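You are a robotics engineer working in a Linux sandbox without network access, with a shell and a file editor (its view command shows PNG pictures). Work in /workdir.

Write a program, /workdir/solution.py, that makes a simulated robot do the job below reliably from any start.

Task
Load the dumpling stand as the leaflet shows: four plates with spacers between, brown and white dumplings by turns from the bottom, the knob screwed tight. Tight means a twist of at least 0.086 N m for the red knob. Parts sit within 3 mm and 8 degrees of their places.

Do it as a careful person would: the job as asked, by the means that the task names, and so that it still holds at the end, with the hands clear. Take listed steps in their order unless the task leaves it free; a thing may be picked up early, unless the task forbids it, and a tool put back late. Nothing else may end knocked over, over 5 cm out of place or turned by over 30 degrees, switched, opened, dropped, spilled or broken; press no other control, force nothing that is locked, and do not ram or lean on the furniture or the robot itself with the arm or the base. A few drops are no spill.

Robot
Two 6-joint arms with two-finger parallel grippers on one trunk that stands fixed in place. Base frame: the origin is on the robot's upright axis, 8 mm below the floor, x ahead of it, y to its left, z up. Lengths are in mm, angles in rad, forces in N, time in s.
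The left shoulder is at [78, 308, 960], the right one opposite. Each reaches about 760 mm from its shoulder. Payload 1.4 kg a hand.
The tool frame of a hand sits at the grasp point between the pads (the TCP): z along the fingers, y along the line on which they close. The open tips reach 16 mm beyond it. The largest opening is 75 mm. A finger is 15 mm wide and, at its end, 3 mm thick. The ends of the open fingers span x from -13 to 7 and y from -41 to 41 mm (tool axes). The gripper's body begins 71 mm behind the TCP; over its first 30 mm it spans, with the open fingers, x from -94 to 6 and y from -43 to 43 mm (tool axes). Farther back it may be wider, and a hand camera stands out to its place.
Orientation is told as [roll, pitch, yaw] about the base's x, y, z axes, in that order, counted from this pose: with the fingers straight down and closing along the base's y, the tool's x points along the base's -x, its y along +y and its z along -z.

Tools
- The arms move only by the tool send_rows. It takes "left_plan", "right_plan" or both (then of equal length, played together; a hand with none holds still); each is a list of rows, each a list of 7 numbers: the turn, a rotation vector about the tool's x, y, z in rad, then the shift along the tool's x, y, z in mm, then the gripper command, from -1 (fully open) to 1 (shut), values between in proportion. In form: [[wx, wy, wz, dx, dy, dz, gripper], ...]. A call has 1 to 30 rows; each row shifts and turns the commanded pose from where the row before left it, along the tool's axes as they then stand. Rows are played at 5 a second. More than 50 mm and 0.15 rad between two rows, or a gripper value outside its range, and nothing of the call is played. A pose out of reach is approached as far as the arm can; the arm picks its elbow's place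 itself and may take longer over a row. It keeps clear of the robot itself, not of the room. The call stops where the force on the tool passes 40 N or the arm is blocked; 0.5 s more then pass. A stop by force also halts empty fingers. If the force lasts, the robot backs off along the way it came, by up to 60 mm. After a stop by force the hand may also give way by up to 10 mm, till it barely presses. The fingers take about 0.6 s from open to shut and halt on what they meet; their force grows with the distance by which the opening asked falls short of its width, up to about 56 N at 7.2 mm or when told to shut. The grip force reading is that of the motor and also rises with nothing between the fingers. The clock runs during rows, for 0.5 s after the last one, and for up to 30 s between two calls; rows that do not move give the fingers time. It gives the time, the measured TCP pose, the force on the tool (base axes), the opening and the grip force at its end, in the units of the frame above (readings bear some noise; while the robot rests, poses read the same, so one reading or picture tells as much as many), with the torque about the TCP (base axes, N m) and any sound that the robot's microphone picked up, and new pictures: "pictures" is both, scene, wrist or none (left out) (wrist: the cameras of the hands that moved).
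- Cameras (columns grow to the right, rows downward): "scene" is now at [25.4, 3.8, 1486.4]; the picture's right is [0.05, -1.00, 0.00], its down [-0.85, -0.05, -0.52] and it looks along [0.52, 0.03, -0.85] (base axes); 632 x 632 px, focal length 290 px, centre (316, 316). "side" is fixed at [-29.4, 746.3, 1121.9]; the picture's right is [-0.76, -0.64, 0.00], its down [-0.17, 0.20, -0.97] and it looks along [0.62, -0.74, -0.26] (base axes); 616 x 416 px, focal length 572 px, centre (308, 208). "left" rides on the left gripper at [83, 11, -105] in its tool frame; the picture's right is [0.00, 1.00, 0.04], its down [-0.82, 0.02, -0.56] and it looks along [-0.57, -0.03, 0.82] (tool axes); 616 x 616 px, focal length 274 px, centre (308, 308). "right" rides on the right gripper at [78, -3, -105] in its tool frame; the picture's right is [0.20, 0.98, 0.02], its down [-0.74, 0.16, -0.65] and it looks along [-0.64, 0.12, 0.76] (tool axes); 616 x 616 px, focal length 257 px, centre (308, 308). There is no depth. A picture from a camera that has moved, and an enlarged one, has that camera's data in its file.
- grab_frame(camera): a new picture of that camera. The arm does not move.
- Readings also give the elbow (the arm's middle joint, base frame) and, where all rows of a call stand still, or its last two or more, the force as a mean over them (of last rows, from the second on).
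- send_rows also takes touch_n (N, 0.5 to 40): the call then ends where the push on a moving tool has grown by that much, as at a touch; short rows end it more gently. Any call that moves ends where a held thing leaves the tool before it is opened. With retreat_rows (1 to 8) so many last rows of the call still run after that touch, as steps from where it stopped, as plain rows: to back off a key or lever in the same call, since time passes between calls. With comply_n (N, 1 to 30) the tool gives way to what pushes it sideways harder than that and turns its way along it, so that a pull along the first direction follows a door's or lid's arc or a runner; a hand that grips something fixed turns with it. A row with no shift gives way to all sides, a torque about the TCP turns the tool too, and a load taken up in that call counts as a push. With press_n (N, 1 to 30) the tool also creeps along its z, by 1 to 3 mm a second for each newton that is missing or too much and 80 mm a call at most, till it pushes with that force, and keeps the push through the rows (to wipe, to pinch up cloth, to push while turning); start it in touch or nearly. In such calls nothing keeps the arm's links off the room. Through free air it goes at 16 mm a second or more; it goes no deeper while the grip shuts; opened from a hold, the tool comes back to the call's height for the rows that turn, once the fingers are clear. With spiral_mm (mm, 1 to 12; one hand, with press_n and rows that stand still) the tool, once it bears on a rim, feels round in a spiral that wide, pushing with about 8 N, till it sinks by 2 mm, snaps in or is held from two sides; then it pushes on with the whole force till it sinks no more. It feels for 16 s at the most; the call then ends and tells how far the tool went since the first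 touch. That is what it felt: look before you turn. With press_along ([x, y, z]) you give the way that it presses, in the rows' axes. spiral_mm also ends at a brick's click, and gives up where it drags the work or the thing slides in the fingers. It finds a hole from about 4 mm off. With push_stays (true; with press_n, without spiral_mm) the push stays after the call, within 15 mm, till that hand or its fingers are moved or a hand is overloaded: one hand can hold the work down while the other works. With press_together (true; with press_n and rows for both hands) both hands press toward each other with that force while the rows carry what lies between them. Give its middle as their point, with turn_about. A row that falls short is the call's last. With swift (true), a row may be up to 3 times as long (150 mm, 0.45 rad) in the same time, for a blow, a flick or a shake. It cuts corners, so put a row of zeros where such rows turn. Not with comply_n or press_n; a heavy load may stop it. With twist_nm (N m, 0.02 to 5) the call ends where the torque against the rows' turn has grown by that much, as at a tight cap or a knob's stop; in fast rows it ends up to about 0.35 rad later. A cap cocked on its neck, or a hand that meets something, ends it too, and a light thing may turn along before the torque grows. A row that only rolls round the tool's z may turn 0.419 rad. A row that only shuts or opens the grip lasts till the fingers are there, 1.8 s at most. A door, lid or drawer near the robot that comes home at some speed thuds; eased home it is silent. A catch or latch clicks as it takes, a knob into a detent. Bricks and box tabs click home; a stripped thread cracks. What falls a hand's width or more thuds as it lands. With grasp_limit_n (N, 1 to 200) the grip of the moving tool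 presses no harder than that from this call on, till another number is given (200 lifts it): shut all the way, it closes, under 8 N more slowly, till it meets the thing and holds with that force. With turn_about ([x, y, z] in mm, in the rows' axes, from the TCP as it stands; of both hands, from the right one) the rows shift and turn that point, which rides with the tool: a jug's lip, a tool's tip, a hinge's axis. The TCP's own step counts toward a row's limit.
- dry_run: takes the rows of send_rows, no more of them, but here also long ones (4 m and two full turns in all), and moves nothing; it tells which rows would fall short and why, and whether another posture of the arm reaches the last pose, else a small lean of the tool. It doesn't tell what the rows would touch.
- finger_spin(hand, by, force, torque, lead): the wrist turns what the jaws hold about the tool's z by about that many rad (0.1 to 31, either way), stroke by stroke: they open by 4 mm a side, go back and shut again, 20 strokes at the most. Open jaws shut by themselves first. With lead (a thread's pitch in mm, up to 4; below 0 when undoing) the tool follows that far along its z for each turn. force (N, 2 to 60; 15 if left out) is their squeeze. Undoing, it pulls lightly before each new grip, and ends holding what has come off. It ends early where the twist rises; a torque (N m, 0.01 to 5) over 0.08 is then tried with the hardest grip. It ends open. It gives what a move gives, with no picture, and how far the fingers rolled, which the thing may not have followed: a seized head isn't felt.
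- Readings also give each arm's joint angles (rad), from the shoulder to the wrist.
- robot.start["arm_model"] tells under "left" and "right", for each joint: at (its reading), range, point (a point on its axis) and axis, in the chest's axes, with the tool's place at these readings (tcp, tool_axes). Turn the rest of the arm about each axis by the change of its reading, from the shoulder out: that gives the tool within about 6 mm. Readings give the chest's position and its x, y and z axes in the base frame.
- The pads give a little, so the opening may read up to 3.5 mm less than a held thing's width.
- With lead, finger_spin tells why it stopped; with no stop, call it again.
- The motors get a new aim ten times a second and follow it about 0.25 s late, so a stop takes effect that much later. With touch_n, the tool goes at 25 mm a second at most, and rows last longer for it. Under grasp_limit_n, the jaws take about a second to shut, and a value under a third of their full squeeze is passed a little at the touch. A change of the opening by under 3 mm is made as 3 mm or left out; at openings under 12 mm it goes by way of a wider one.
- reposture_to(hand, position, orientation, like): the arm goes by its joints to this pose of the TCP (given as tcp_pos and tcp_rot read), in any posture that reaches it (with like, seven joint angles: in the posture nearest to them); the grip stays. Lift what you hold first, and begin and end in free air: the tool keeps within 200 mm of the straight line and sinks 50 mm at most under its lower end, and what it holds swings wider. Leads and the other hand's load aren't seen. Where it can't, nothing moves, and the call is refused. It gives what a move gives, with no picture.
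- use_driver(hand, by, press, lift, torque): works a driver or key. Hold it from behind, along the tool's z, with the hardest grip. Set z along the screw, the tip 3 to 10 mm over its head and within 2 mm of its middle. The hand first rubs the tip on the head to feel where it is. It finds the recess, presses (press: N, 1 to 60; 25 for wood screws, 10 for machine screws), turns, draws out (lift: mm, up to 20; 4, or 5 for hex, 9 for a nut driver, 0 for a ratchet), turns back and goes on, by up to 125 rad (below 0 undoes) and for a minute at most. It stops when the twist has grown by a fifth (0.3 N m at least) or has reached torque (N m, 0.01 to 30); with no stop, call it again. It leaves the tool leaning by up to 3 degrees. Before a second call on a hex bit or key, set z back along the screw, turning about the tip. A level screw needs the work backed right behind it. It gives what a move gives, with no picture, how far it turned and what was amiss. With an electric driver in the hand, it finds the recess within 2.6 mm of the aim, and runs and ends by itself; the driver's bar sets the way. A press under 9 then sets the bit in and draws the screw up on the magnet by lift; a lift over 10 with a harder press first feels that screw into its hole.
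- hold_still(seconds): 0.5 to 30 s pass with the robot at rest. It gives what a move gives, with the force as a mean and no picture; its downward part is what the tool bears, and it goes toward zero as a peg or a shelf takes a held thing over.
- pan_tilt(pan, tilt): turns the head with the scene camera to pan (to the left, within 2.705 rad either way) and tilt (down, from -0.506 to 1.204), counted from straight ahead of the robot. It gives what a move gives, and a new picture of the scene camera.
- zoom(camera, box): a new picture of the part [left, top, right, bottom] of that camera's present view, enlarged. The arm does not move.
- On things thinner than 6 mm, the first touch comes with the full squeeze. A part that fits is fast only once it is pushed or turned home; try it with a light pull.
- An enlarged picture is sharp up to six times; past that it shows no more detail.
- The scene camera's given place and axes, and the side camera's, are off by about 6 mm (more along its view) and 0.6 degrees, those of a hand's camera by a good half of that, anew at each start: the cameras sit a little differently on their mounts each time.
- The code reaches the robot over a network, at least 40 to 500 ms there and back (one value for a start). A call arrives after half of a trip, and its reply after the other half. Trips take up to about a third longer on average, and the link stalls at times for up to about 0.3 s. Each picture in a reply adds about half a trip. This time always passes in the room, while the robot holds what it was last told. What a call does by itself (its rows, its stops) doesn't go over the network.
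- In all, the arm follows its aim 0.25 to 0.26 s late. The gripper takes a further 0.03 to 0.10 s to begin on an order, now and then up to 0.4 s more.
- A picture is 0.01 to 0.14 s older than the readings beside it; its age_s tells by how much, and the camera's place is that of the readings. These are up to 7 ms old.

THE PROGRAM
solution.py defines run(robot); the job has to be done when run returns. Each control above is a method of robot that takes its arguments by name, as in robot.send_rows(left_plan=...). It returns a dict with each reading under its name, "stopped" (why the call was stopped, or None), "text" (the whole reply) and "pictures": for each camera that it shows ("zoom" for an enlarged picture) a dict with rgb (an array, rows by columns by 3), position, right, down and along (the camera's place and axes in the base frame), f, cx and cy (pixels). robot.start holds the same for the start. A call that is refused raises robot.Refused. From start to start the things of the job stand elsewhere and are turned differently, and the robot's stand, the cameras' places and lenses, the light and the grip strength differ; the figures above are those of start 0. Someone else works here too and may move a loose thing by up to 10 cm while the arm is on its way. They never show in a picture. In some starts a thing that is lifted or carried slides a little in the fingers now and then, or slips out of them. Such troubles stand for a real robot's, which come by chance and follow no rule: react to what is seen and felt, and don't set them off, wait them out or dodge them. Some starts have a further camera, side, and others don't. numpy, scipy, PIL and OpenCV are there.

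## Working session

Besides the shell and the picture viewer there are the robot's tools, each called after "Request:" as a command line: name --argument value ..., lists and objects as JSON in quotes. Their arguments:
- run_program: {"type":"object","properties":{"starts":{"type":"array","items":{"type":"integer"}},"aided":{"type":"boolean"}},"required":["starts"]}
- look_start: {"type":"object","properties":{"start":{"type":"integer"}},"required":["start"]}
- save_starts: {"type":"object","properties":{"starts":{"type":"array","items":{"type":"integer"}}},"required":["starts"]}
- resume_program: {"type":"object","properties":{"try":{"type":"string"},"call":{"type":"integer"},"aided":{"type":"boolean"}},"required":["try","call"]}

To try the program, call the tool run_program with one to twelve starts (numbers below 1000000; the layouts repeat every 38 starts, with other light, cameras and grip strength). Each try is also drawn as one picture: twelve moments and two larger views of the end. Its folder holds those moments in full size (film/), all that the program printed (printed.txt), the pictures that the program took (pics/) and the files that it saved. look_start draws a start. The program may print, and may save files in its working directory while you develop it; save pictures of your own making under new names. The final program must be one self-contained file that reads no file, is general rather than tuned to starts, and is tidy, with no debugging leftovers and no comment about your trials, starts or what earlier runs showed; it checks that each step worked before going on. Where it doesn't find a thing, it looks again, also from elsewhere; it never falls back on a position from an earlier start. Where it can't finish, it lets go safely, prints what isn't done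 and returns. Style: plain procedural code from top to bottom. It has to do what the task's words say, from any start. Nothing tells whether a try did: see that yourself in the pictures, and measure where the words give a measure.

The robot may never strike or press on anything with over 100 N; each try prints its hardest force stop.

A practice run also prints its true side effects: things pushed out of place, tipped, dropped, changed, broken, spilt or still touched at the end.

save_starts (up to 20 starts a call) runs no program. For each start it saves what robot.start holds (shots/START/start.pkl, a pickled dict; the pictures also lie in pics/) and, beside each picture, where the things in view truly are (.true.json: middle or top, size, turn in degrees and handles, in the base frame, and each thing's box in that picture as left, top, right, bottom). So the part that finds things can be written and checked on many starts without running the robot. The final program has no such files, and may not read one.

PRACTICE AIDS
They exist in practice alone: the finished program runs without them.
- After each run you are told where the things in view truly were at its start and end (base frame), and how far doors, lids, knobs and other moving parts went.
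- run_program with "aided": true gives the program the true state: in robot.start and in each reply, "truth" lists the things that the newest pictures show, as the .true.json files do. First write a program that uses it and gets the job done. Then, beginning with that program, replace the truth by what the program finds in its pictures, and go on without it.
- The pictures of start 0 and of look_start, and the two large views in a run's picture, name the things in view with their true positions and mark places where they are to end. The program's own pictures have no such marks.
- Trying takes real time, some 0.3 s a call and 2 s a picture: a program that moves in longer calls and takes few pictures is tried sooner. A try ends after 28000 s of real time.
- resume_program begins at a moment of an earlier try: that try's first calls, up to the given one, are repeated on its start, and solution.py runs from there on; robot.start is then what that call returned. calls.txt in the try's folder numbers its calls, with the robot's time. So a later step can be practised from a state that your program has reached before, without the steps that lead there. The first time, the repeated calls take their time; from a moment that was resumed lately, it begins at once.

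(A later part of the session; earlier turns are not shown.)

```bash
cd /workdir && cat src/3_vision.py
```

```text
# ---------------------------------------------------------------- seeing

def outline(kind, eye, step):
    """Points and tangents of the edges that a full-size part shows to an eye given in its frame."""
    points, tangents = [], []
    for centre, profile in PROFILES[kind]:
        e = eye - centre
        away, facing = norm(e[:2]), bearing(e)
        slopes = np.diff(np.array(profile)[:, :2], axis=0)
        for i, (r, z, mark) in enumerate(profile[:-1]):
            if mark and (mark < 3 or e[2] > .3 * away):
                a = np.linspace(0, 2 * np.pi, int(np.clip(2 * np.pi * r / step, 16, 120)), endpoint=False)
                below, above = (dz * (away * np.cos(a) - r) > dr * (e[2] - z) for dr, dz in slopes[i - 1:i + 1])
                a = facing + a[(below ^ above, below | above, below & above)[mark - 1]]
                points.append(centre + np.c_[r * np.cos(a), r * np.sin(a), z + 0 * a])
                tangents.append(np.c_[-np.sin(a), np.cos(a), 0 * a])
            dr, dz = slopes[i]
            if dz > .5 and abs(r + dr * (e[2] - z) / dz) < away:
                n = max(1, int(np.hypot(dr, dz) / step))
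                t = (np.arange(n) + .5) / n
                for a in facing + np.array([1, -1]) * np.arccos((r + dr * (e[2] - z) / dz) / away):
                    points.append(centre + np.c_[(r + t * dr) * np.cos(a), (r + t * dr) * np.sin(a), z + t * dz])
                    tangents.append(np.tile([dr * np.cos(a), dr * np.sin(a), dz], (n, 1)) / np.hypot(dr, dz))
    points, tangents = np.vstack(points), np.vstack(tangents)
    own = {'plate': SOLIDS['plate'][1:2], 'knob': SOLIDS['knob'], 'stand': SOLIDS['stand'][1:]}.get(kind, [])
    free = ~hidden(eye, points, [(np.eye(4), body) for body in own], -1)
    return points[free], tangents[free]


def hidden(eye, points, bodies, margin):
    """Which of the points are hidden from the eye by the bodies, each given with its inverse pose."""
    result = np.zeros(len(points), bool)
    for back, body in bodies:
        start = apply(back, eye)
        rays = apply(back, points) - start
        nearest = np.clip(rays @ (body['centre'] - start) / (rays ** 2).sum(1), 0, 1)
        near = norm(start + nearest[:, None] * rays - body['centre'], axis=1) < body['reach'] + margin
        if near.any():
            rate = rays[near] @ body['planes'][:, :3].T + 1e-9
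            t = (margin - body['planes'] @ np.r_[start, 1]) / rate
            result[near] |= np.where(rate < 0, t, 0).max(1) < np.where(rate > 0, t, 1).min(1)
    return result


def project(picture, points):
    return [picture['cx'], picture['cy']] + picture['f'] * points[..., :2] / np.maximum(points[..., 2:], 1)


def sample(image, pixels):
    return cv2.remap(image, np.clip(pixels - .5, -9, 2000).astype(np.float32), None, cv2.INTER_LINEAR)


def normals(picture, T, points, tangents):
    pixels = project(picture, apply(T, points))
    along = project(picture, apply(T, points + .01 * tangents)) - pixels
    return pixels, along[:, ::-1] * [-1, 1] / (norm(along, axis=1, keepdims=True) + 1e-12)


def edge_score(picture, pixels, across, blur):
    """How well each column of pixels lies on edges that run the right way."""
    if blur not in picture:
        gx, gy = (cv2.Sobel(picture['smooth'], cv2.CV_32F, i, 1 - i) / 8 for i in (1, 0))
        xx, xy, yy = (gx * gx).sum(2), (gx * gy).sum(2), (gy * gy).sum(2)
        picture[blur] = cv2.GaussianBlur(np.dstack([xx - yy, 2 * xy]) / (xx + yy + 40)[..., None], (0, 0), blur)
    way = np.c_[across[:, 0] ** 2 - across[:, 1] ** 2, 2 * across.prod(1)]
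    return np.einsum('nkc,nc->k', sample(picture[blur], pixels), way) / len(way)


def nearest_edges(picture, pixels, across, reach):
    """The distance across the outline to the picture's edge at each pixel, and that edge's strength."""
    k = np.arange(-np.ceil(reach) - 1, np.ceil(reach) + 1.01, .5)
    line = pixels[:, None] + k[:, None] * across[:, None]
    along = (across[:, ::-1] * [1, -1])[:, None]
    colours = sum(sample(picture['smooth'], line + side * along) for side in (-1.5, 0, 1.5)) / 3
    g = norm(colours[:, 2:] - colours[:, :-2], axis=2)
    k = k[2:-2]
    peaks = (g[:, 1:-1] >= g[:, :-2]) & (g[:, 1:-1] > g[:, 2:])
    j = (peaks * np.sqrt(g[:, 1:-1]) * np.exp(-.5 * (k / reach) ** 2)).argmax(1)
    before, peak, after = (g[np.arange(len(j)), j + i] for i in range(3))
    return k[j] + .25 * (before - after) / np.minimum(before - 2 * peak + after, -1e-6), peak * peaks.any(1)


def blockers(picture, part):
    bodies = [(inv(sized(where(other))), body) for other in known_parts() if other is not part
              for body in SOLIDS[other['kind']]]
    return bodies + picture['arms']


def fit(picture, part):
    """Fits a part's outline. True if it is there, False if not, None if the picture can't tell."""
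    camera, kind, scale = picture['camera'], part['kind'], MODEL['scale']
    T = inv(where(camera)) @ where(part)
    size = picture['rgb'].shape[1::-1]
    pixel = norm(apply(T, [0, 0, HEIGHT[kind] / 2])) / picture['f']
    points, tangents = outline(kind, inv(T)[:3, 3] / scale, np.clip(2 * pixel, 1, 3))
    ahead = apply(sized(T), points)
    pixels = project(picture, ahead)
    seen = (pixels > 6).all(1) & (pixels < np.subtract(size, 6)).all(1) & (ahead[:, 2] > 30)
    if seen.sum() > 12:
        seen[seen] = ~hidden(where(camera)[:3, 3], apply(where(camera), ahead[seen]), blockers(picture, part), 1)
    if seen.sum() <= 12 or seen.mean() < .12 or RADIUS[kind] < 5 * pixel:
        return None
    points, tangents = points[seen], tangents[seen]

    # The variables: the part's pose against the camera, the common scale, and a swelling of this outline alone.
    G = np.vstack([sensitivity(part) - adjoint(inv(T)) @ sensitivity(camera), np.eye(1, UNKNOWNS),
                   np.zeros(UNKNOWNS)])
    noise = np.hypot(ROUGHNESS[kind], .3 * pixel)
    own = np.r_[[.6 * noise] * 3, [.5 * noise / max(RADIUS[kind], HEIGHT[kind])] * 3, 1e-4,
                .003 + .7 * noise / RADIUS[kind]]
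    prior = G @ MODEL['cov'] @ G.T + np.diag(own ** 2)
    swell = points - [0, 0, MIDDLE[kind]]
    flow = np.dstack([np.tile(axis, (len(points), 1)) for axis in np.eye(3)]
                     + [np.cross(axis, scale * points) for axis in np.eye(3)] + [points, swell])

    def predict(step):
        moved = T @ motion(step)
        shape = (scale + step[6]) * points + step[7] * swell
        pixels, across = normals(picture, moved, shape, tangents)
        v, dv = apply(moved, shape)[..., None], moved[:3, :3] @ flow
        slope = picture['f'] * (dv[:, :2] - v[:, :2] * dv[:, 2:] / v[:, 2:]) / v[:, 2:]
        return pixels, across, slope, np.einsum('nc,nck->nk', across, slope)

    step = np.zeros(8)
    pixels, across, slope, A = predict(step)
    spread = np.sqrt(((A @ prior) * A).sum(1).mean())
    root, best, width = np.linalg.cholesky(prior), np.zeros(8), 1.7
    while width * spread > 1.5:
        draws = best + width * np.vstack([np.zeros(8), RNG.normal(size=(500, 8))])
        few = slice(None, None, len(points) // 120 + 1)
        moved = pixels[few, None] + (slope[few] @ root @ (draws - best).T).transpose(0, 2, 1)
        score = edge_score(picture, moved, across[few], 3 if width * spread > 6 else 1.5)
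        best = draws[(score - .003 * (draws ** 2).sum(1)).argmax()]
        step, width = root @ best, width / 3
        pixels, across, slope, A = predict(step)
    sigma = noise / pixel
    for reach in np.array([4, 3, 2.5, 2, 1.5]) + 1.5 * sigma:
        offsets, strength = nearest_edges(picture, pixels, across, reach)
        offsets = np.clip(offsets, -2 * reach, 2 * reach)
        target, miss = offsets + A @ step, offsets
        for _ in range(3):
            weight = (strength > 4) / (1 + (3 * miss / reach) ** 2) ** 2 / sigma ** 2
            weight *= min(.5, np.sqrt(3 / len(points)))
            information = A.T @ (A * weight[:, None])
            step = np.linalg.solve(inv(prior) + information, A.T @ (weight * target))
            miss = target - A @ step
        pixels, across, slope, A = predict(step)
    quality = np.mean((abs(miss) < .5 + 1.2 * sigma) & (strength > 6))
    surprise = step @ np.linalg.solve(prior, step)
    trace('fit', picture, part, pixels, quality, surprise, seen.mean(), spread, step)
    if quality < .55 or surprise > 30:
        return False if seen.mean() > .6 else None
    absorb(G, prior, information, step)
    return True


def prepare(name, picture):
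    arms = [(inv(where(arm)), body) for side, arm in ARMS.items()
            for body in hand_solids(side, arm['gap'])[:3 if side == name else None]]
    return dict(picture, camera=CAMERAS[name], arms=arms,
                smooth=cv2.GaussianBlur(picture['rgb'].astype(np.float32), (0, 0), .8))


def orient(picture):
    """Finds roughly how a camera on an arm that is not yet calibrated is turned."""
    camera = picture['camera']
    rays, across = [], []
    for part in known_parts():
        T = sized(inv(where(camera)) @ where(part))
        points, tangents = outline(part['kind'], inv(T)[:3, 3], 8)
        rays.append(apply(T, points)[::2])
        across.append(normals(picture, T, points, tangents)[1][::2])
    rays, across = np.vstack(rays), np.vstack(across)
    free = ~hidden(where(camera)[:3, 3], apply(where(camera), rays), picture['arms'], 3)
    best = np.zeros(3)
    for blur, step, n in ((3, .014, 11), (1.5, .005, 3)):
        turns = best + step * np.array(list(itertools.product(range(-n, n + 1), repeat=3)))
        scores = [edge_score(picture, project(picture, (rays[free] @ Rotation.from_rotvec(some).as_matrix())
                                              .transpose(1, 0, 2)), across[free], blur)
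                  for some in np.array_split(turns, 20)]
        best = turns[np.concatenate(scores).argmax()]
    G = sensitivity(camera)[3:]
    absorb(G, G @ MODEL['cov'] @ G.T, np.eye(3) / .015 ** 2, best)


def study(picture):
    """Fits all known parts in a picture, the large and near ones first, and notes what was seen."""
    G = sensitivity(picture['camera'])[3:]
    if np.trace(G @ MODEL['cov'] @ G.T) > .045 ** 2:
        orient(picture)
    eye = where(picture['camera'])[:3, 3]
    for part in sorted(known_parts(), key=lambda p: norm(where(p)[:3, 3] - eye) / RADIUS[p['kind']]):
        part['seen'] = fit(picture, part)


def colour_mask(picture, colour):
    r, g, b = np.moveaxis(picture['smooth'] + 5, 2, 0)
    light = np.percentile(g, 90)
    return {'red': (r > 2 * g) & (r > 1.8 * b),
            'black': (np.maximum(r, g) < .45 * light) & (r < 1.35 * g) & (g < 1.3 * r),
            'brown': (r > 1.15 * g) & (r < 2.2 * g) & (g < .7 * light),
            'white': (g > .6 * light) & (b > .6 * r) & (g < 1.2 * r),
            'green': (g > 1.2 * r) & (g > 1.4 * b)}[colour].astype(np.float32)


def on_board(picture, pixels, height):
    """Where the rays through the pixels pass that height over the board, in the board's frame."""
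    T = inv(where(MODEL['board'])) @ where(picture['camera'])
    rays = np.c_[(pixels - [picture['cx'], picture['cy']]) / picture['f'], np.ones(len(pixels))] @ T[:3, :3].T
    return T[:3, 3] + rays * (height - T[2, 3]) / rays[:, 2:]


def resting_poses(kind):
    """The ways in which a full-size part can lie, with its middle over the origin."""
    if kind == 'plate':
        return [turn(2, a * DEG) for a in range(0, 120, 8)]
    if kind == 'stand':
        return [np.eye(4)]
    floor, height, tip = {'knob': (0, 14.8, 80), 'spacer': (0, 9, 90), 'dumpling': (TRAY_FLOOR, 20, 125)}[kind]
    return [shift(0, 0, floor)] + [shift(0, 0, height) @ turn(2, a * DEG) @ turn(1, tip * DEG)
                                   @ shift(0, 0, -MIDDLE[kind]) for a in range(0, 360, 20)]


def pose_scores(picture, spots, T, points, tangents, blur):
    view = inv(where(picture['camera'])) @ where(MODEL['board'])
    across = normals(picture, view @ shift(*spots.mean(0)) @ T, points, tangents)[1]
    rays = apply(view @ T, points)[:, None]
    return np.concatenate([edge_score(picture, project(picture, rays + some @ view[:3, :3].T), across, blur)
                           for some in np.array_split(spots, len(spots) // 4000 + 1)])


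def candidates(picture, kind, colour):
    """Places in a picture where such a part may lie: (score, pose on the board, picture)."""
    eye = (inv(where(MODEL['board'])) @ where(picture['camera']))[:3, 3]
    rows, columns = np.mgrid[:picture['rgb'].shape[0]:2, :picture['rgb'].shape[1]:2]
    spots = on_board(picture, np.c_[columns.ravel(), rows.ravel()] + .5, MIDDLE[kind]) * [1, 1, 0]
    sizes = [1]
    if colour == 'steel':
        sizes = [.94, .98, 1.02, 1.06]
        rim = rings([(RADIUS[kind], MIDDLE[kind])])
        likely = np.max([pose_scores(picture, spots, sized(np.eye(4)), size * rim, np.cross([0, 0, .02], rim), 1.5)
                         for size in sizes], axis=0).reshape(rows.shape) > .22
    else:
        mask = colour_mask(picture, colour)
        width = RADIUS[kind] * picture['f'] / norm(spots[len(spots) // 2] - eye)
        inner, outer = (cv2.GaussianBlur(mask, (0, 0), k * width)[::2, ::2] for k in (.5, 2))
        likely = (inner > .6) & (inner - outer > .15)
    count, labels = cv2.connectedComponents(cv2.dilate(likely.astype(np.uint8), np.ones((3, 3))))
    found = []
    for label in range(1, count):
        near = spots[labels.ravel() == label]
        tries = []
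        for rest, size in itertools.product(resting_poses(kind), sizes):
            points, tangents = outline(kind, apply(inv(rest), eye - near.mean(0)), 2 + RADIUS[kind] / 10)
            scores = pose_scores(picture, near, sized(rest), size * points, tangents, 1.5)
            tries.append((scores.max() - .03 * lean_of(rest), shift(*near[scores.argmax()]) @ rest, picture))
            if len(tries) >= len(sizes) and max(t[0] for t in tries) < .12:
                break
        found.append(max(tries, key=lambda t: t[0]))
    return found


def middle(part):
    return apply(sized(where(part)), [0, 0, MIDDLE[part['kind']]])


def find_missing(pictures):
    for kind, colour in dict.fromkeys((part['kind'], part['colour']) for part in parts(state='missing')):
        found = [entry for picture in pictures for entry in candidates(picture, kind, colour)]
        for score, pose, picture in sorted(found, key=lambda entry: -entry[0]):
            wanted = parts(kind=kind, colour=colour, state='missing')
            trace('candidate', kind, colour, score, pose, len(wanted))
            if not wanted or score < .2:
                break
            part = wanted[0]
            rest = np.r_[3, 3, 2 if kind == 'dumpling' else .2, [.08 if kind == 'dumpling' else .003] * 2, .15]
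            attach(part, MODEL['board'], pose, np.abs(adjoint(inv(pose) * [1, 1, 1, 0])) @ rest)
            if all(norm(middle(part) - middle(other)) > .8 * (RADIUS[kind] + RADIUS[other['kind']])
                   for other in known_parts()) and fit(picture, part):
                part.update(state='loose', seen=True)


def find_tray(pictures):
    """Points on the rim of the tray, whose green lining lies round the dumplings."""
    green = []
    for picture in pictures:
        mask = cv2.morphologyEx(colour_mask(picture, 'green'), cv2.MORPH_OPEN, np.ones((5, 5)))
        green.append(on_board(picture, np.argwhere(mask)[::5, ::-1], 8)[:, :2])
    green = np.vstack(green)
    dumplings = [middle(part)[:2] for part in parts(kind='dumpling', state='loose')]
    green = green[norm(green - np.median(dumplings, axis=0), axis=1) < 260] if dumplings else []
    if len(green) > 500:
        centre, size, angle = cv2.minAreaRect(green.astype(np.float32))
        corners = cv2.boxPoints((centre, np.add(size, 8), angle))
        rim = np.vstack([np.linspace(a, b, 50) for a, b in zip(corners, np.roll(corners, 1, 0))])
        MODEL['tray'] = np.c_[rim, np.full(len(rim), TRAY_RIM)]
```

```bash
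cd /workdir && cat src/4_motion.py src/5_task.py src/9_dev.py; cat mk.sh tr.sh
```

```text
# ---------------------------------------------------------------- moving

BENCH_EDGE, BENCH_TOP = 210, 897
BENCH = np.array([(BENCH_EDGE, y, BENCH_TOP) for y in range(-600, 601, 15)])
WRIST = box((-30, 104), (-36, 36), (-30, 75))
FOREARM = box((0, 245), (-36, 36), (25, 95))
FRICTION = np.array([.003, .011, .011, .009, .005, .005])
JERK = np.array([.0013, .0022, .0025, .0025, .002, .0015])


def joints_for(side, T):
    """The true joint angles for a true tool pose, and the margin that the motors have to their limits."""
    arm = ARMS[side]
    q, span = solve(inv(where(arm['on'])) @ T)
    motor = q - arm['basis'] @ arm['errors']
    return q, min(span, (JOINT_LIMITS - abs(motor)).min())


def radial(side, point):
    return bearing(point[:2] - arm_base(side)[:2, 3])


def held(side):
    return [part for part in known_parts() if part['on'] is ARMS[side]]


def surroundings(side, gap, load=(), ignore=(), alone=False):
    """What a hand and its load, as (part, pose in the hand), have to keep clear of."""
    other = ARMS[OTHER[side]]
    skip = list(ignore) + [part for part, _ in load]
    points = [BENCH, apply(where(MODEL['board']), MODEL['tray'])]
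    points += [apply(sized(where(part)), SKINS[part['kind']]) for part in known_parts()
               if not any(part is one for one in skip)]
    links = [(6, body) for body in hand_solids(OTHER[side], other['gap'])] + [(3, WRIST), (2, FOREARM)]
    for joint, body in [] if alone else links:
        mesh = [a + t * (b - a) for a, b in itertools.combinations(body['corners'], 2) for t in (0, .33, .67, 1)]
        points.append(apply(where(other['on']) @ other['frames'][joint], np.unique(mesh, axis=0)))
    bodies = [(6, np.eye(4), body) for body in hand_solids(side, gap)]
    bodies += [(3, np.eye(4), WRIST), (2, np.eye(4), FOREARM)]
    bodies += [(6, sized(pose), body) for part, pose in load for body in SOLIDS[part['kind']]]
    return {'side': side, 'points': np.vstack(points), 'bodies': bodies, 'floor': where(MODEL['board'])[2, 3]}


def clearance(around, T, enough=30):
    """The free room round the arm at a tool pose; below zero in a collision or out of reach."""
    q, margin = joints_for(around['side'], T)
    if margin < .03:
        return -99
    frames, base, room = chain(q), where(ARMS[around['side']]['on']), enough
    for joint, pose, body in around['bodies']:
        F = base @ frames[joint] @ pose
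        corners = apply(F, body['corners'])
        room = min(room, corners[:, 2].min() - around['floor'],
                   np.maximum(corners[:, 0] - BENCH_EDGE, corners[:, 2] - BENCH_TOP).min())
        near = ((around['points'] - apply(F, body['centre'])) ** 2).sum(1) < (body['reach'] + enough) ** 2
        if near.any():
            planes = body['planes'] @ inv(F)
            room = min(room, (around['points'][near] @ planes[:, :3].T + planes[:, 3]).max(1).min())
    return room


def route(around, start, goal):
    """A free way between two tool poses: straight if it can be, else over points above and nearer."""
    ends = [(T, clearance(around, T)) for T in (start, goal)]
    for attempt in range(400):
        stops = [start, goal]
        for share in ([], [.5], [.15, .85])[(attempt > 0) + (attempt > 15 and attempt % 2)]:
            wide = min(1, .25 + attempt / 50)
            via = start @ motion(vector(inv(start) @ goal) * np.clip(share + RNG.normal(0, .25), 0, 1))
            away = wide * RNG.uniform([-150, -100, -20], [30, 100, 260])
            stops.insert(-1, shift(*away) @ via @ motion(np.r_[0, 0, 0, RNG.normal(0, .25 * wide ** 2, 3)]))
        path = [T for A, B in zip(stops, stops[1:]) for T in between(A, B, 10, .05)]
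        margin = 25 - attempt / 25
        if all(clearance(around, path[i]) >= min([margin] + [max(room, -5) - 1 + .15 * norm((path[i] - T)[:3, 3])
                                                             for T, room in ends])
               for i in RNG.permutation(len(path))):
            return path
    raise RuntimeError(f"the {around['side']} arm finds no free way")


def send(robot, side, aims, **options):
    """Plays a list of motor aims, one a row."""
    arm = ARMS[side]
    rows = []
    for q in aims:
        for T in between(arm['aim'], arm_base(side) @ chain(q)[6], 48, .145):
            v = vector(inv(arm['aim']) @ T)
            rows.append([float(x) for x in (*v[3:], *v[:3], arm['grip'])])
            arm['aim'] = T
    arm['aim'] = arm_base(side) @ chain(aims[-1])[6]
    for first in range(0, len(rows), 30):
        reply = take_readings(robot.send_rows(**{side + '_plan': rows[first:first + 30]}, **options))
        if reply['stopped']:
            arm['aim'] = read_tool(reply, side)
            raise RuntimeError(f"the {side} arm was stopped: {reply['stopped']}")
    return reply


def drive(robot, side, targets, learn=.3, **options):
    """Moves through true joint angles, aiming ahead by each joint's friction, which it learns."""
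    arm = ARMS[side]
    offset = arm['basis'] @ arm['errors']
    reached, ways, aims = arm['q'] + offset, np.zeros(6), []
    for target in targets:
        moving = abs(target - reached) > 2e-4
        ways = np.where(moving, np.sign(target - reached), ways)
        reached = np.where(moving, target, reached)
        motor = reached - offset + np.eye(6)[0] * abs(ways[0]) * (ways[0] + arm['play']) * GEAR_PLAY
        aims.append(motor + arm['sag'] + ways * arm['friction'])
    reply = send(robot, side, aims + aims[-1:], **options)
    short = (motor - arm['q']) * np.where(ways == 0, 2 * (abs(motor - arm['q']) > .003), 1)
    arm['sag'] = np.clip(arm['sag'] + learn * short, -.05, .05)
    arm['friction'] = np.clip(arm['friction'] + learn / 5 * ways * short, .5 * FRICTION, 2 * FRICTION)
    trace('drive', side, len(targets), ways, short, arm['sag'], arm['friction'])
    return reply


def follow(robot, side, path, **options):
    return drive(robot, side, [joints_for(side, T)[0] for T in path], **options)


def glide(robot, side, goal, step=6, **options):
    """A straight, slow move."""
    return follow(robot, side, between(where(ARMS[side]), goal, step, step / 100), **options)


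def travel(robot, side, goal):
    """A move through free air that speeds up and slows down gently."""
    arm = ARMS[side]
    if norm(vector(inv(where(arm)) @ goal) / np.repeat([12, .06], 3)) < 1:
        return
    around = surroundings(side, max(arm['gap'], 37.5 * (1 - arm['grip'])), [(p, p['pose']) for p in held(side)])
    path = [where(arm)] + route(around, where(arm), goal)
    joints = np.array([joints_for(side, T)[0] for T in path])
    t = np.linspace(0, 1, min(29, len(path) // 2 + 4))[1:]
    at = (3 * t ** 2 - 2 * t ** 3) * (len(path) - 1)
    drive(robot, side, np.array([np.interp(at, range(len(path)), column) for column in joints.T]).T)


def settle(robot, side, goal, across=.7, height=1., tries=10):
    """Nudges the fewest joints that it takes until the tool is that near the goal."""
    arm = ARMS[side]
    weight = np.kron(np.eye(2), goal[:3, :3]) / np.array([across, across, height, .02, .02, .04])[:, None]
    for attempt in range(tries):
        miss = weight @ vector(inv(where(arm)) @ goal)
        if norm(miss) < 1.2 + attempt / 10:
            break
        J = weight @ jacobian(arm['frames'])
        options = []
        for use in itertools.product((0, 1), repeat=6):
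            step = np.linalg.lstsq(J * use, miss, rcond=None)[0] * use
            options.append((norm(miss - J @ step) ** 2 + norm(J * JERK * use) ** 2, step))
        step = min(options[1:], key=lambda option: option[0])[1]
        drive(robot, side, [arm['q'] + arm['basis'] @ arm['errors'] + step], .5)
    trace('settle', side, attempt, (goal - where(arm))[:3, 3])
    return norm((goal - where(arm))[:3, 3])


def set_fingers(robot, side, gap, force=200):
    arm = ARMS[side]
    arm['grip'] = 1 - gap / 37.5
    send(robot, side, [arm['q'] + arm['sag']] * 2, grasp_limit_n=force)
    return arm['gap']


def look(robot, name, point=None, width=0):
    """Takes a picture, enlarged to that width round a point if one is given, and fits the model to it."""
    whole = MODEL['views'][name]
    if point is None:
        picture = robot.grab_frame(camera=name)['pictures'][name]
    else:
        ray = apply(inv(where(CAMERAS[name])), point)
        size = min(whole['rgb'].shape[:2])
        half = np.clip(whole['f'] * width / 2 / max(ray[2], 1), size / 12, size / 2)
        u, v = np.clip(project(whole, ray), half, size - half)
        reply = robot.zoom(camera=name, box=[int(u - half), int(v - half), int(u + half), int(v + half)])
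        picture = reply['pictures']['zoom']
    picture = prepare(name, picture)
    study(picture)
    trace('look', name, picture)
    return picture


# ---------------------------------------------------------------- getting to know the scene

def park(robot, side):
    travel(robot, side, shift(230, 470 * SIDE[side], 1010) @ attitude(40 * DEG * SIDE[side], 15 * DEG))


def survey(robot):
    """Parks the arms, looks the table over and finds every part that is not where it was."""
    for side in SIDE:
        park(robot, side)
    pictures = [look(robot, 'scene', [480, y, 750], 540) for y in (0, 330, -330)]
    find_missing(pictures)
    find_tray(pictures)


def view(robot, side, point, distance, swing, tilt):
    """Brings a hand's camera to about that view of a point, swung away from the other arm."""
    around = surroundings(side, 75)
    options = []
    for far, aside, lean in itertools.product((0, 40, 80, 120, -40), (0, -12, 12, -24), (0, -10, 10, 20)):
        T = (shift(*point) @ attitude(radial(side, point) - SIDE[side] * (swing + aside) * DEG, (tilt + lean) * DEG)
             @ shift(.34 * (distance + far) - 83, 0, 105 - .94 * (distance + far)))
        options.append((3 * clearance(around, T, 45) - abs(far) / 4 - abs(aside) - abs(lean), T))
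    ARMS[side]['grip'] = -1
    travel(robot, side, max(options, key=lambda option: option[0])[1])


def on_rod(height):
    return apply(sized(where(MODEL['stand'])), [0, 0, height])


def watch(robot, side):
    view(robot, side, on_rod(120), 350, 30, 42)


def calibrate(robot):
    for side in SIDE:
        for offset, distance, swing, tilt in (((-40, 60, 0), 330, 0, 25), ((-60, 280, 0), 250, -30, 20),
                                              ((-40, -80, 0), 250, -25, 35), ((0, 120, 0), 230, 35, 40)):
            view(robot, side, on_rod(0) + np.multiply(offset, (1, SIDE[side], 1)), distance, swing, tilt * 1.)
            look(robot, side)
        watch(robot, side)
        look(robot, side)
        if side == 'left':
            park(robot, side)


# ---------------------------------------------------------------- picking and placing

PAD = shift(-6.7, 0, -14)
GRIP_HEIGHT = {'plate': 14.5, 'spacer': 9, 'dumpling': 11.3, 'knob': 26}
GRIP_WIDTH = {'plate': 18, 'spacer': 18, 'dumpling': 36, 'knob': 31}
GRIP_FORCE = {'plate': 40, 'spacer': 25, 'dumpling': 4, 'knob': 30}
TILTS = {'plate': (55,), 'spacer': (55,), 'dumpling': (30, 37, 44, 50), 'knob': (50, 55)}
SWINGS = np.arange(-70, 71, 10) * DEG


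def heading_of(T):
    return bearing(T[:3, 1]) - np.pi / 2


def gripping(part, heading, tilt):
    point = apply(sized(where(part)), [0, 0, GRIP_HEIGHT[part['kind']]])
    return shift(*point) @ attitude(heading, tilt) @ PAD


def placing(in_hand, point, heading):
    """The tool pose that holds a part upright at a point."""
    return shift(*point) @ turn(2, heading - heading_of(inv(in_hand))) @ inv(in_hand)


def ease(around, poses):
    """How good a set of poses is: by free room first, then by distance from the joints' limits."""
    room = min(clearance(around, T, 10) for T in poses)
    margin = min(joints_for(around['side'], T)[1] for T in poses)
    return room + 3 * min(room - 3, 0) + 15 * min(margin, .35) if room > 0 else -np.inf


def plan(choices, point, lift, yaw=None):
    """The best part, arm, grip and heading to bring one of the choices to a point from above."""
    best = (-np.inf,)
    kind = choices[0]['kind']
    for part, side in itertools.product(choices, {'plate': ['left'], 'dumpling': ['right']}.get(kind, SIDE)):
        gap = GRIP_WIDTH[kind] * MODEL['scale']
        at_pick = surroundings(side, gap + 10, ignore=[part], alone=True)
        at_place = surroundings(side, gap + 6, alone=True, ignore=[part] + parts(state='placed', kind='plate')
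                                + [MODEL['stand']] * (kind != 'dumpling'))
        for tilt in np.array(TILTS[kind]) * DEG:
            picks, places = [], []
            for swing in SWINGS:
                heading = radial(side, middle(part)) + swing
                T = gripping(part, heading, tilt)
                picks.append((ease(at_pick, [T, raised(T, 50)]) - 2 * swing ** 2, heading))
                heading = radial(side, point) + swing
                T = placing(inv(T) @ where(part), point, heading)
                places.append((ease(at_place, [T, raised(T, lift)]) - 2 * swing ** 2, heading))
            for (a, first), (b, second) in itertools.product(picks, places):
                score = a + b
                if yaw is not None:
                    score -= 8 * abs(wrap(bearing(where(part)[:3, 0]) + second - first - yaw, 120 * DEG))
                if score > best[0]:
                    best = (score, part, side, first, tilt, second)
    if len(best) == 1:
        raise RuntimeError(f"no {choices[0]['kind']} can be reached")
    trace('plan', best)
    return best[1:]


def pick(robot, side, part, heading, tilt):
    """Picks a part up. False if it is not there or not held."""
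    arm, kind = ARMS[side], part['kind']
    width = GRIP_WIDTH[kind] * MODEL['scale']
    arm['grip'] = 1 - (width + 12) / 37.5
    travel(robot, side, raised(gripping(part, heading, tilt), 45))
    look(robot, side)
    if not part['seen']:
        return False
    glide(robot, side, raised(gripping(part, heading, tilt), 20))
    settle(robot, side, raised(gripping(part, heading, tilt), 18), 1.5, 4)
    glide(robot, side, raised(gripping(part, heading, tilt), 2), 4)
    look(robot, side)
    settle(robot, side, gripping(part, heading, tilt), .9, .6)
    gap = set_fingers(robot, side, 0, GRIP_FORCE[kind])
    trace('note', 'gap', gap, width)
    if not width - 7 < gap < width + 3:
        set_fingers(robot, side, width + 12)
        glide(robot, side, raised(where(arm), 50))
        return False
    in_hand = inv(where(arm)) @ where(part)
    in_hand = shift(0, -apply(sized(in_hand), [0, 0, GRIP_HEIGHT[kind]])[1], 0) @ in_hand
    attach(part, arm, in_hand, [1, 1, .7, .03, .03, .05])
    part['state'] = 'held'
    glide(robot, side, raised(where(arm), 50))
    look(robot, side)
    return bool(part['seen'])


def touched_stand():
    """After a touch the stand may stand a little elsewhere, and its top plate may have turned."""
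    stand = MODEL['stand']
    x, y, z = stand['pose'][:3, 3]
    attach(stand, MODEL['board'], shift(x, y, 0) @ turn(2, bearing(stand['pose'][:3, 0])), [2, 2, .5, .003, .003, 0])
    for plate in MODEL['tiers'][-1:]:
        loosen(plate, [.2, .2, .1, .015, .015, .05])


def look_from_both(robot, side, point, width=260):
    look(robot, OTHER[side], point, width)
    look(robot, side)


def let_go(robot, side, part, parent):
    set_fingers(robot, side, ARMS[side]['gap'] + 7)
    attach(part, parent, inv(where(parent)) @ where(part), [1, 1, 2, .03, .03, .03])
    part['state'] = 'placed'


def thread(robot, side, part, heading, height):
    """Lowers the held part over the rod to that height."""
    arm = ARMS[side]
    travel(robot, side, placing(part['pose'], on_rod(ROD_TOP + 25), heading))
    look_from_both(robot, side, on_rod(130))
    settle(robot, side, placing(part['pose'], on_rod(ROD_TOP + 6), heading), .7, 2)
    look_from_both(robot, side, on_rod(ROD_TOP), 170)
    settle(robot, side, placing(part['pose'], on_rod(ROD_TOP + 1), heading), .5, 1.5)
    levels = np.r_[ROD_TOP - 7, np.linspace(ROD_TOP - 22, height + 1.5, int((ROD_TOP - height) / 35) + 2)]
    for level in levels:
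        glide(robot, side, placing(part['pose'], on_rod(level), heading), 3)
        trace('peek', robot, OTHER[side])
    let_go(robot, side, part, MODEL['stand'])
    glide(robot, side, where(arm) @ shift(0, 0, -60))
    touched_stand()
    look_from_both(robot, side, on_rod(100))
    trace('note', 'placed', vector(part['pose']), height * MODEL['scale'])


def well_point(plate, index):
    return apply(sized(where(plate)) @ WELLS[index], [0, 0, WELL_FLOOR])


def well_angle(plate, index):
    """Where a well lies round the rod, counted from the side that faces the right arm."""
    return wrap(bearing(well_point(plate, index) - on_rod(0)) - radial('right', on_rod(0)) - np.pi)


def set_in(robot, side, part, heading, plate, index):
    """Sets the held dumpling into a well."""
    def goal(height):
        return placing(part['pose'], well_point(plate, index) + [0, 0, height], heading)

    travel(robot, side, goal(30))
    look_from_both(robot, side, well_point(plate, index), 200)
    glide(robot, side, goal(5), 4)
    look_from_both(robot, side, well_point(plate, index), 200)
    settle(robot, side, goal(1.2), .6, .8)
    let_go(robot, side, part, plate)
    glide(robot, side, raised(where(ARMS[side]), 25) @ shift(0, 0, -30))
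    touched_stand()
    look_from_both(robot, side, well_point(plate, index), 200)
    trace('note', 'placed', part['pose'][:3, 3] - MODEL['scale'] * WELLS[index][:3, 3], lean_of(part['pose']) / DEG)


def turn_plate(robot, plate, index, goal):
    """Turns the top plate with the shut fingertips in an empty well."""
    side = 'right'

    def pose(angle, height):
        toward = radial(side, on_rod(0))
        point = apply(shift(*where(plate)[:3, 3]) @ sized(turn(2, toward + angle)), [-WELL_RING, 0, 6.5 + height])
        return shift(*point) @ attitude(toward + .45 * angle, 50 * DEG) @ PAD

    ARMS[side]['grip'] = 1
    angle = well_angle(plate, index)
    travel(robot, side, pose(angle, 25))
    look_from_both(robot, side, middle(plate), 200)
    glide(robot, side, pose(angle, 2), 4)
    settle(robot, side, pose(angle, 0), 2, .6)
    way = np.sign(goal - angle)
    for extra in (14 * DEG * way, 0, 0, 0):
        left = goal - well_angle(plate, index)
        trace('note', 'turn left', left / DEG)
        if way * left < 1.5 * DEG:
            break
        arc = np.linspace(angle, angle + left + extra, int(abs(left + extra) / (4 * DEG)) + 3)[1:]
        for some in np.array_split(arc, len(arc) // 10 + 1):
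            follow(robot, side, [pose(a, 0) for a in some])
        angle = arc[-1]
        plate['pose'] = plate['pose'] @ turn(2, left - extra / 2)
        loosen(plate, [0, 0, 0, .015, .015, .1])
        loosen(MODEL['stand'], [1, 1, 0, 0, 0, 0])
        look(robot, OTHER[side], middle(plate), 200)
    glide(robot, side, pose(angle, 45))


def load_tier(robot, tier):
    height = COLLAR_TOP + tier * (HEIGHT['plate'] + HEIGHT['spacer'])
    yaw = radial('right', on_rod(0))
    plate, side, first, tilt, second = plan(parts(kind='plate', state='loose'), on_rod(height), ROD_TOP + 25 - height, yaw)
    watch(robot, OTHER[side])
    assert pick(robot, side, plate, first, tilt)
    off = wrap(yaw - bearing((placing(plate['pose'], on_rod(0), second) @ plate['pose'])[:3, 0]), 120 * DEG)
    thread(robot, side, plate, second + np.clip(off, -.1, .1), height)
    MODEL['tiers'].append(plate)
    empty = [0, 1, 2]
    for goal in (-60 * DEG, -60 * DEG, 60 * DEG):
        watch(robot, 'left')
        index = min(empty, key=lambda i: abs(well_angle(plate, i) - .5 * goal))
        if abs(well_angle(plate, index) - goal) > 10 * DEG:
            turn_plate(robot, plate, index, goal)
        choices = parts(colour=('brown', 'white')[tier % 2], state='loose')
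        part, side, first, tilt, second = plan(choices, well_point(plate, index), 30)
        assert pick(robot, side, part, first, tilt)
        set_in(robot, side, part, second, plate, index)
        empty.remove(index)
    if tier < 3:
        height += HEIGHT['plate']
        part, side, first, tilt, second = plan(parts(kind='spacer', state='loose'), on_rod(height), ROD_TOP + 25 - height)
        watch(robot, OTHER[side])
        assert pick(robot, side, part, first, tilt)
        thread(robot, side, part, second, height)


def job(robot):
    build_model(robot.start)
    MODEL['tiers'] = []
    picture = take_readings(robot.pan_tilt(pan=0, tilt=1))['pictures']['scene']
    attach(CAMERAS['scene'], None, read_camera(picture), [5, 5, 8, .01, .01, .01])
    survey(robot)
    calibrate(robot)
    for tier in range(4):
        load_tier(robot, tier)


import pickle, sys, os, traceback, time, copy
np.set_printoptions(precision=2, suppress=True, linewidth=250)
DEV = {'n': 0, 'fits': [], 'log': [], 'out': None, 't': 0}
def say(*a):
    if DEV['out'] is None: DEV['out'] = open('trace.txt', 'w')
    print(f"[{DEV['n']} {DEV['t']:.0f}s]", *[f'{x:.2f}' if isinstance(x, float) else x for x in a], file=DEV['out'], flush=True)
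def nm(p): return (p['colour'] if p['kind'] == 'dumpling' else p['kind'])[:2] + str([i for i, x in enumerate(PARTS) if x is p][0])
def caller():
    f = sys._getframe(2); o = []
    while f and f.f_code.co_name not in ('run', 'job'): o.append(f.f_code.co_name); f = f.f_back
    return '<'.join(o[1:3])
def trace(what, *a):
    if what == 'fit': DEV['fits'].append(a)
    elif what == 'look':
        pic = a[1]; im = pic['rgb'].copy(); F = [t for t in DEV['fits'] if t[0] is pic]; DEV['fits'] = []
        for t in F:
            ok = t[3] >= .55 and t[4] <= 30
            for u in t[2][::2]: cv2.circle(im, tuple(int(v) for v in np.clip((u - .5) * 16, -1e5, 1e5)), 8, (0, 255, 255) if ok else (255, 0, 255), -1, cv2.LINE_AA, 4)
        cv2.imwrite(f"o{DEV['n']:04d}.jpg", im[::(1 if a[0] == 'scene' else -1), ::(1 if a[0] == 'scene' else -1), ::-1], [1, 90])
        say('look', a[0], caller(), f"s={MODEL['scale']:.3f}", len(F), ' '.join(f"{nm(t[1])}{'*' * (t[1]['state'] == 'held')}:{t[3]:.2f}/{t[4]:.0f}" + ('(%.1f %.1f %.1f|%.1f %.1f)' % (*t[7][:3], norm(t[7][3:5]) / DEG, t[7][5] / DEG) if t[1]['state'] == 'held' or t[4] > 8 else '') for t in F if t[1]['state'] == 'held' or t[3] < .55 or t[4] > 8))
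    elif what == 'drive': say('  drive', a[0], a[1], a[2].astype(int), (a[3] * 1e3).round(1), 'F', DEV['last'].get(a[0] + '_ft_force'), 'gap', DEV['last'].get(a[0] + '_finger_gap'))
    elif what == 'settle': say(' settle', caller(), *a)
    elif what == 'plan': b = a[0]; say('PLAN', float(b[0]), nm(b[1]), middle(b[1]).round(), b[2], np.degrees(b[3:]).round())
    elif what == 'note': say('NOTE', *a)
    elif what == 'peek':
        p = a[0].grab_frame(camera=a[1])['pictures'][a[1]]; cv2.imwrite(f"o{DEV['n']:04d}.jpg", p['rgb'][::-1, ::-1, ::-1], [1, 90]); say('peek')
class Proxy:
    def __init__(s, robot): s.r = robot; s.start = robot.start; s.Refused = robot.Refused; s.truth = {}; s.keep('start', {}, robot.start)
    def keep(s, name, kw, r):
        DEV['log'].append((name, kw, {k: ({c: {a: b for a, b in p.items() if a != 'rgb'} for c, p in v.items()} if k == 'pictures' else v) for k, v in r.items()}))
        if 'time_s' in r: DEV['t'] = r['time_s']; DEV['last'] = r
        extra = [l for l in r['text'].split('\n') if l and not l.startswith(('left_', 'right_', 'time_s', 'chest', 'head')) and 'times; it has' not in l and l != 'taken' and 'joints allow' not in l]
        if extra and name != 'start': say('TEXT', name, extra)
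        for i, t in enumerate(r.get('truth') or []):
            v = (*t['centre'], t.get('tilt'), t.get('yaw')); old = s.truth.setdefault(t['name'], set())
            if v not in old and name != 'start' and (DEV['n'] > 30 or t['name'] == 'stand foot'): say('TRUTH', t['name'], v)
            old.add(v)
    def __getattr__(s, name):
        def call(**kw):
            r = getattr(s.r, name)(**kw); DEV['n'] += 1; s.keep(name, kw, r); return r
        return call
_run = globals().get('run', job)
def run(robot):
    try: _run(Proxy(robot))
    except BaseException: say(traceback.format_exc()); print(traceback.format_exc().splitlines()[-1])
    finally: pickle.dump(DEV['log'], open('log.pkl', 'wb'))
#!/bin/sh
cat /workdir/src/[1-9]_*.py "$@" > /workdir/solution.py
#!/bin/bash
# tr.sh run from to [exclude-regex]
awk -v a=$2 -v b=$3 '{ if (match($0,/^\[[0-9]+/)) n=substr($0,2,RLENGTH-1)+0; if (n>=a && n<=b) print }' /workdir/runs/$1/trace.txt | grep -v -E "taken|joints allow|${4:-@@@}" | cut -c1-${W:-170}
```

```bash
cd /workdir && cat x1.py; grep -v -E "drive|settle|look" runs/010_start11/trace.txt | cut -c1-200 | tail -60; ls runs/010_start11 | head -80
```

```text
def _run(robot):
    build_model(robot.start)
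    MODEL['tiers'] = []
    picture = take_readings(robot.pan_tilt(pan=0, tilt=1))['pictures']['scene']
    attach(CAMERAS['scene'], None, read_camera(picture), [5, 5, 8, .01, .01, .01])
    survey(robot)
    calibrate(robot)
    side='right'; arm=ARMS[side]
    if on_rod(0)[1]<0:
      for lim,ask in ((1,0),(1.5,0),(2,0),(2.5,0),(3,0),(2,30),(3,32.5)):
        part, side, first, tilt, second = plan(parts(kind='dumpling',state='loose'), on_rod(20)+[-40,-20,0], 30)
        arm['grip']=1-44/37.5
        travel(robot, side, raised(gripping(part, first, tilt), 30)); look(robot,side)
        glide(robot, side, raised(gripping(part, first, tilt), 2), 4); settle(robot, side, gripping(part, first, tilt), .9, .6)
        look(robot,side,middle(part),80)
        o=[]
        def rd(): r=DEV['last']; o.append((r['time_s'],r['right_finger_gap'],r['right_gripper_force']))
        set_fingers(robot,side,ask,lim); rd()
        for k in range(4): take_readings(robot.hold_still(seconds=.5)); rd()
        T=where(arm); glide(robot,side,raised(T,50),12); rd(); robot.hold_still(seconds=8); rd()
        glide(robot,side,raised(T,3),4); settle(robot,side,raised(T,.5),1,1); rd(); set_fingers(robot,side,46,lim); rd()
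        look(robot,side,middle(part),80); glide(robot,side,raised(T,50)); part['state']='done'; say('GRIP',lim,ask,o)
    else:
        part, side, first, tilt, second = plan(parts(kind='knob'), on_rod(185), 30); arm=ARMS[side]
        assert pick(robot, side, part, first, tilt)
        watch(robot,OTHER[side])
        rad=radial(side,on_rod(0)); A=55*DEG; heading=rad+A
        travel(robot, side, placing(part['pose'], on_rod(ROD_TOP + 20), rad))
        look_from_both(robot, side, on_rod(130))
        settle(robot, side, placing(part['pose'], on_rod(ROD_TOP + 4), rad), .7, 2)
        look_from_both(robot, side, on_rod(ROD_TOP), 170)
        settle(robot, side, placing(part['pose'], on_rod(ROD_TOP), rad), .5, 1.5)
        for z in range(192,176,-3):
            r=glide(robot, side, placing(part['pose'], on_rod(z), rad), 2, learn=0); say('DOWN',z,(where(part)[:3,3]-on_rod(0))/MODEL['scale'],r[side+'_ft_force'])
        look_from_both(robot, side, on_rod(ROD_TOP), 170)
        let_go(robot,side,part,MODEL['stand'])
        def ring(h,dz=0): return shift(*on_rod(part['pose'][2,3]/MODEL['scale']+26+dz))@attitude(h,55*DEG)@PAD
        for k in range(24):
            touched_stand(); loosen(part,[.5,.5,2,.02,.02,0]); look(robot,side); say('KNOB',k,part['pose'][:3,3]/MODEL['scale'],lean_of(part['pose'])/DEG,part['seen'])
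            if k==0: park(robot,OTHER[side])
            follow(robot,side,[ring(h) for h in np.linspace(rad+wrap(heading_of(where(arm))-rad),rad+A,16)[1:]]); settle(robot,side,ring(rad+A),1.5,2)
            set_fingers(robot,side,0,30)
            for a,b in ((A,0),(0,-A)):
                r=follow(robot,side,[ring(rad+h,-3) for h in np.linspace(a,b,10)],learn=0); say('TWIST',r[side+'_moment'],r[side+'_ft_force'],(heading_of(where(arm))-rad)/DEG)
            set_fingers(robot,side,42)
[27 74s] PLAN 30.50 br10 [ 383. -340.  763.] right [-7. 37. 22.]
[33 86s] TRUTH brown dumpling (384.0, -337.0, 765.0, 0, 65.0)
[38 93s] TRUTH brown dumpling (385.0, -337.0, 815.0, 0, 65.0)
[40 105s] TRUTH brown dumpling (383.0, -337.0, 767.0, 0, 65.0)
[41 106s] TRUTH brown dumpling (494.0, -368.0, 765.0, 0, -155.0)
[41 106s] TRUTH brown dumpling (384.0, -337.0, 765.0, 0, 64.0)
[44 110s] GRIP 1 0 [(86.0, 32.3, 1.9), (87.2, 28.4, 2.4), (88.4, 28.4, 2.0), (89.6, 28.4, 1.9), (90.8, 28.4, 2.7), (92.8, 28.4, 2.6), (101.5, 28.4, 2.3), (106.0, 28.4, 2.0), (107.1, 46.5, 0.1)]
[44 110s] PLAN 30.50 wh11 [ 522. -227.  762.] right [ 9. 37. 22.]
[61 146s] GRIP 1.50 0 [(121.6, 32.0, 2.6), (122.8, 28.1, 3.3), (124.0, 28.1, 2.7), (125.2, 28.1, 2.7), (126.4, 28.1, 2.8), (128.4, 28.1, 3.1), (137.1, 28.1, 2.8), (141.3, 28.1, 2.4), (142.5, 45.9, 0.0
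[61 146s] PLAN 30.50 wh12 [ 472. -231.  762.] right [ 9. 37. 22.]
[79 181s] GRIP 2 0 [(156.4, 32.0, 5.3), (157.6, 27.7, 3.1), (158.8, 27.7, 2.9), (160.1, 27.7, 3.3), (161.3, 27.7, 2.9), (163.3, 27.7, 3.4), (172.0, 27.7, 3.6), (176.5, 27.7, 3.0), (177.6, 45.5, 0.0)]
[79 181s] PLAN 30.50 wh14 [ 393. -205.  762.] right [16. 37. 22.]
[94 213s] TRUTH white dumpling (364.0, -272.0, 765.0, 0, 89.0)
[98 218s] GRIP 2.50 0 [(192.2, 31.7, 5.6), (193.4, 27.4, 3.4), (194.7, 27.4, 3.3), (195.9, 27.4, 3.3), (197.2, 27.4, 3.2), (199.1, 27.4, 2.8), (207.9, 27.4, 3.6), (213.7, 27.4, 3.4), (214.9, 46.5, 0.0
[98 218s] PLAN 30.50 wh16 [ 512. -305.  761.] right [-1. 37. 22.]
[106 231s] TRUTH white dumpling (513.0, -301.0, 765.0, 0, 117.0)
[107 232s] TRUTH white dumpling (514.0, -301.0, 765.0, 1, 117.0)
[111 238s] TRUTH white dumpling (512.0, -301.0, 812.0, 1, 117.0)
[113 250s] TRUTH white dumpling (513.0, -301.0, 769.0, 1, 117.0)
[114 251s] TRUTH white dumpling (513.0, -301.0, 766.0, 0, 116.0)
[115 252s] TRUTH white dumpling (513.0, -301.0, 765.0, 0, 116.0)
[117 255s] GRIP 3 0 [(230.8, 32.7, 11.3), (232.1, 27.7, 3.6), (233.3, 27.7, 4.2), (234.6, 27.7, 3.9), (235.8, 27.7, 3.7), (237.7, 27.7, 4.4), (246.5, 27.7, 3.7), (251.0, 27.7, 3.3), (252.2, 45.5, 0.0)
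[117 255s] PLAN 30.44 wh13 [ 442. -300.  762.] right [-10.  37.  22.]
[123 265s] TRUTH white dumpling (442.0, -297.0, 765.0, 0, 36.0)
[128 270s] TEXT send_rows ['stopped in row 1 (right hand): the held thing left the tool; the commanded pose is now the measured one']
[128 270s] TRUTH white dumpling (442.0, -297.0, 765.0, 1, 36.0)
[128 270s] Traceback (most recent call last):
  File "solution.py", line 1162, in run
    try: _run(Proxy(robot))
         ~~~~^^^^^^^^^^^^^^
  File "solution.py", line 1184, in _run
    T=where(arm); glide(robot,side,raised(T,50),12); rd(); robot.hold_still(seconds=8); rd()
                  ~~~~~^^^^^^^^^^^^^^^^^^^^^^^^^^^^
  File "solution.py", line 786, in glide
    return follow(robot, side, between(where(ARMS[side]), goal, step, step / 100), **options)
  File "solution.py", line 781, in follow
    reply = send(robot, side, aims + aims[-1:], **options)
  File "solution.py", line 757, in send
    raise RuntimeError(f"the {side} arm was stopped: {reply['stopped']}")
RuntimeError: the right arm was stopped: stopped in row 1 (right hand): the held thing left the tool; the commanded pose is now the measured one

calls.txt
film
film.png
log.pkl
o0004.jpg
o0005.jpg
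o0006.jpg
o0008.jpg
o0010.jpg
o0012.jpg
o0014.jpg
o0016.jpg
o0019.jpg
o0021.jpg
o0023.jpg
o0025.jpg
o0027.jpg
o0029.jpg
o0032.jpg
o0043.jpg
o0046.jpg
o0049.jpg
o0060.jpg
o0063.jpg
o0067.jpg
o0078.jpg
o0081.jpg
o0085.jpg
o0097.jpg
o0100.jpg
o0105.jpg
o0116.jpg
o0119.jpg
o0122.jpg
pics
printed.txt
solution.py
trace.txt
```

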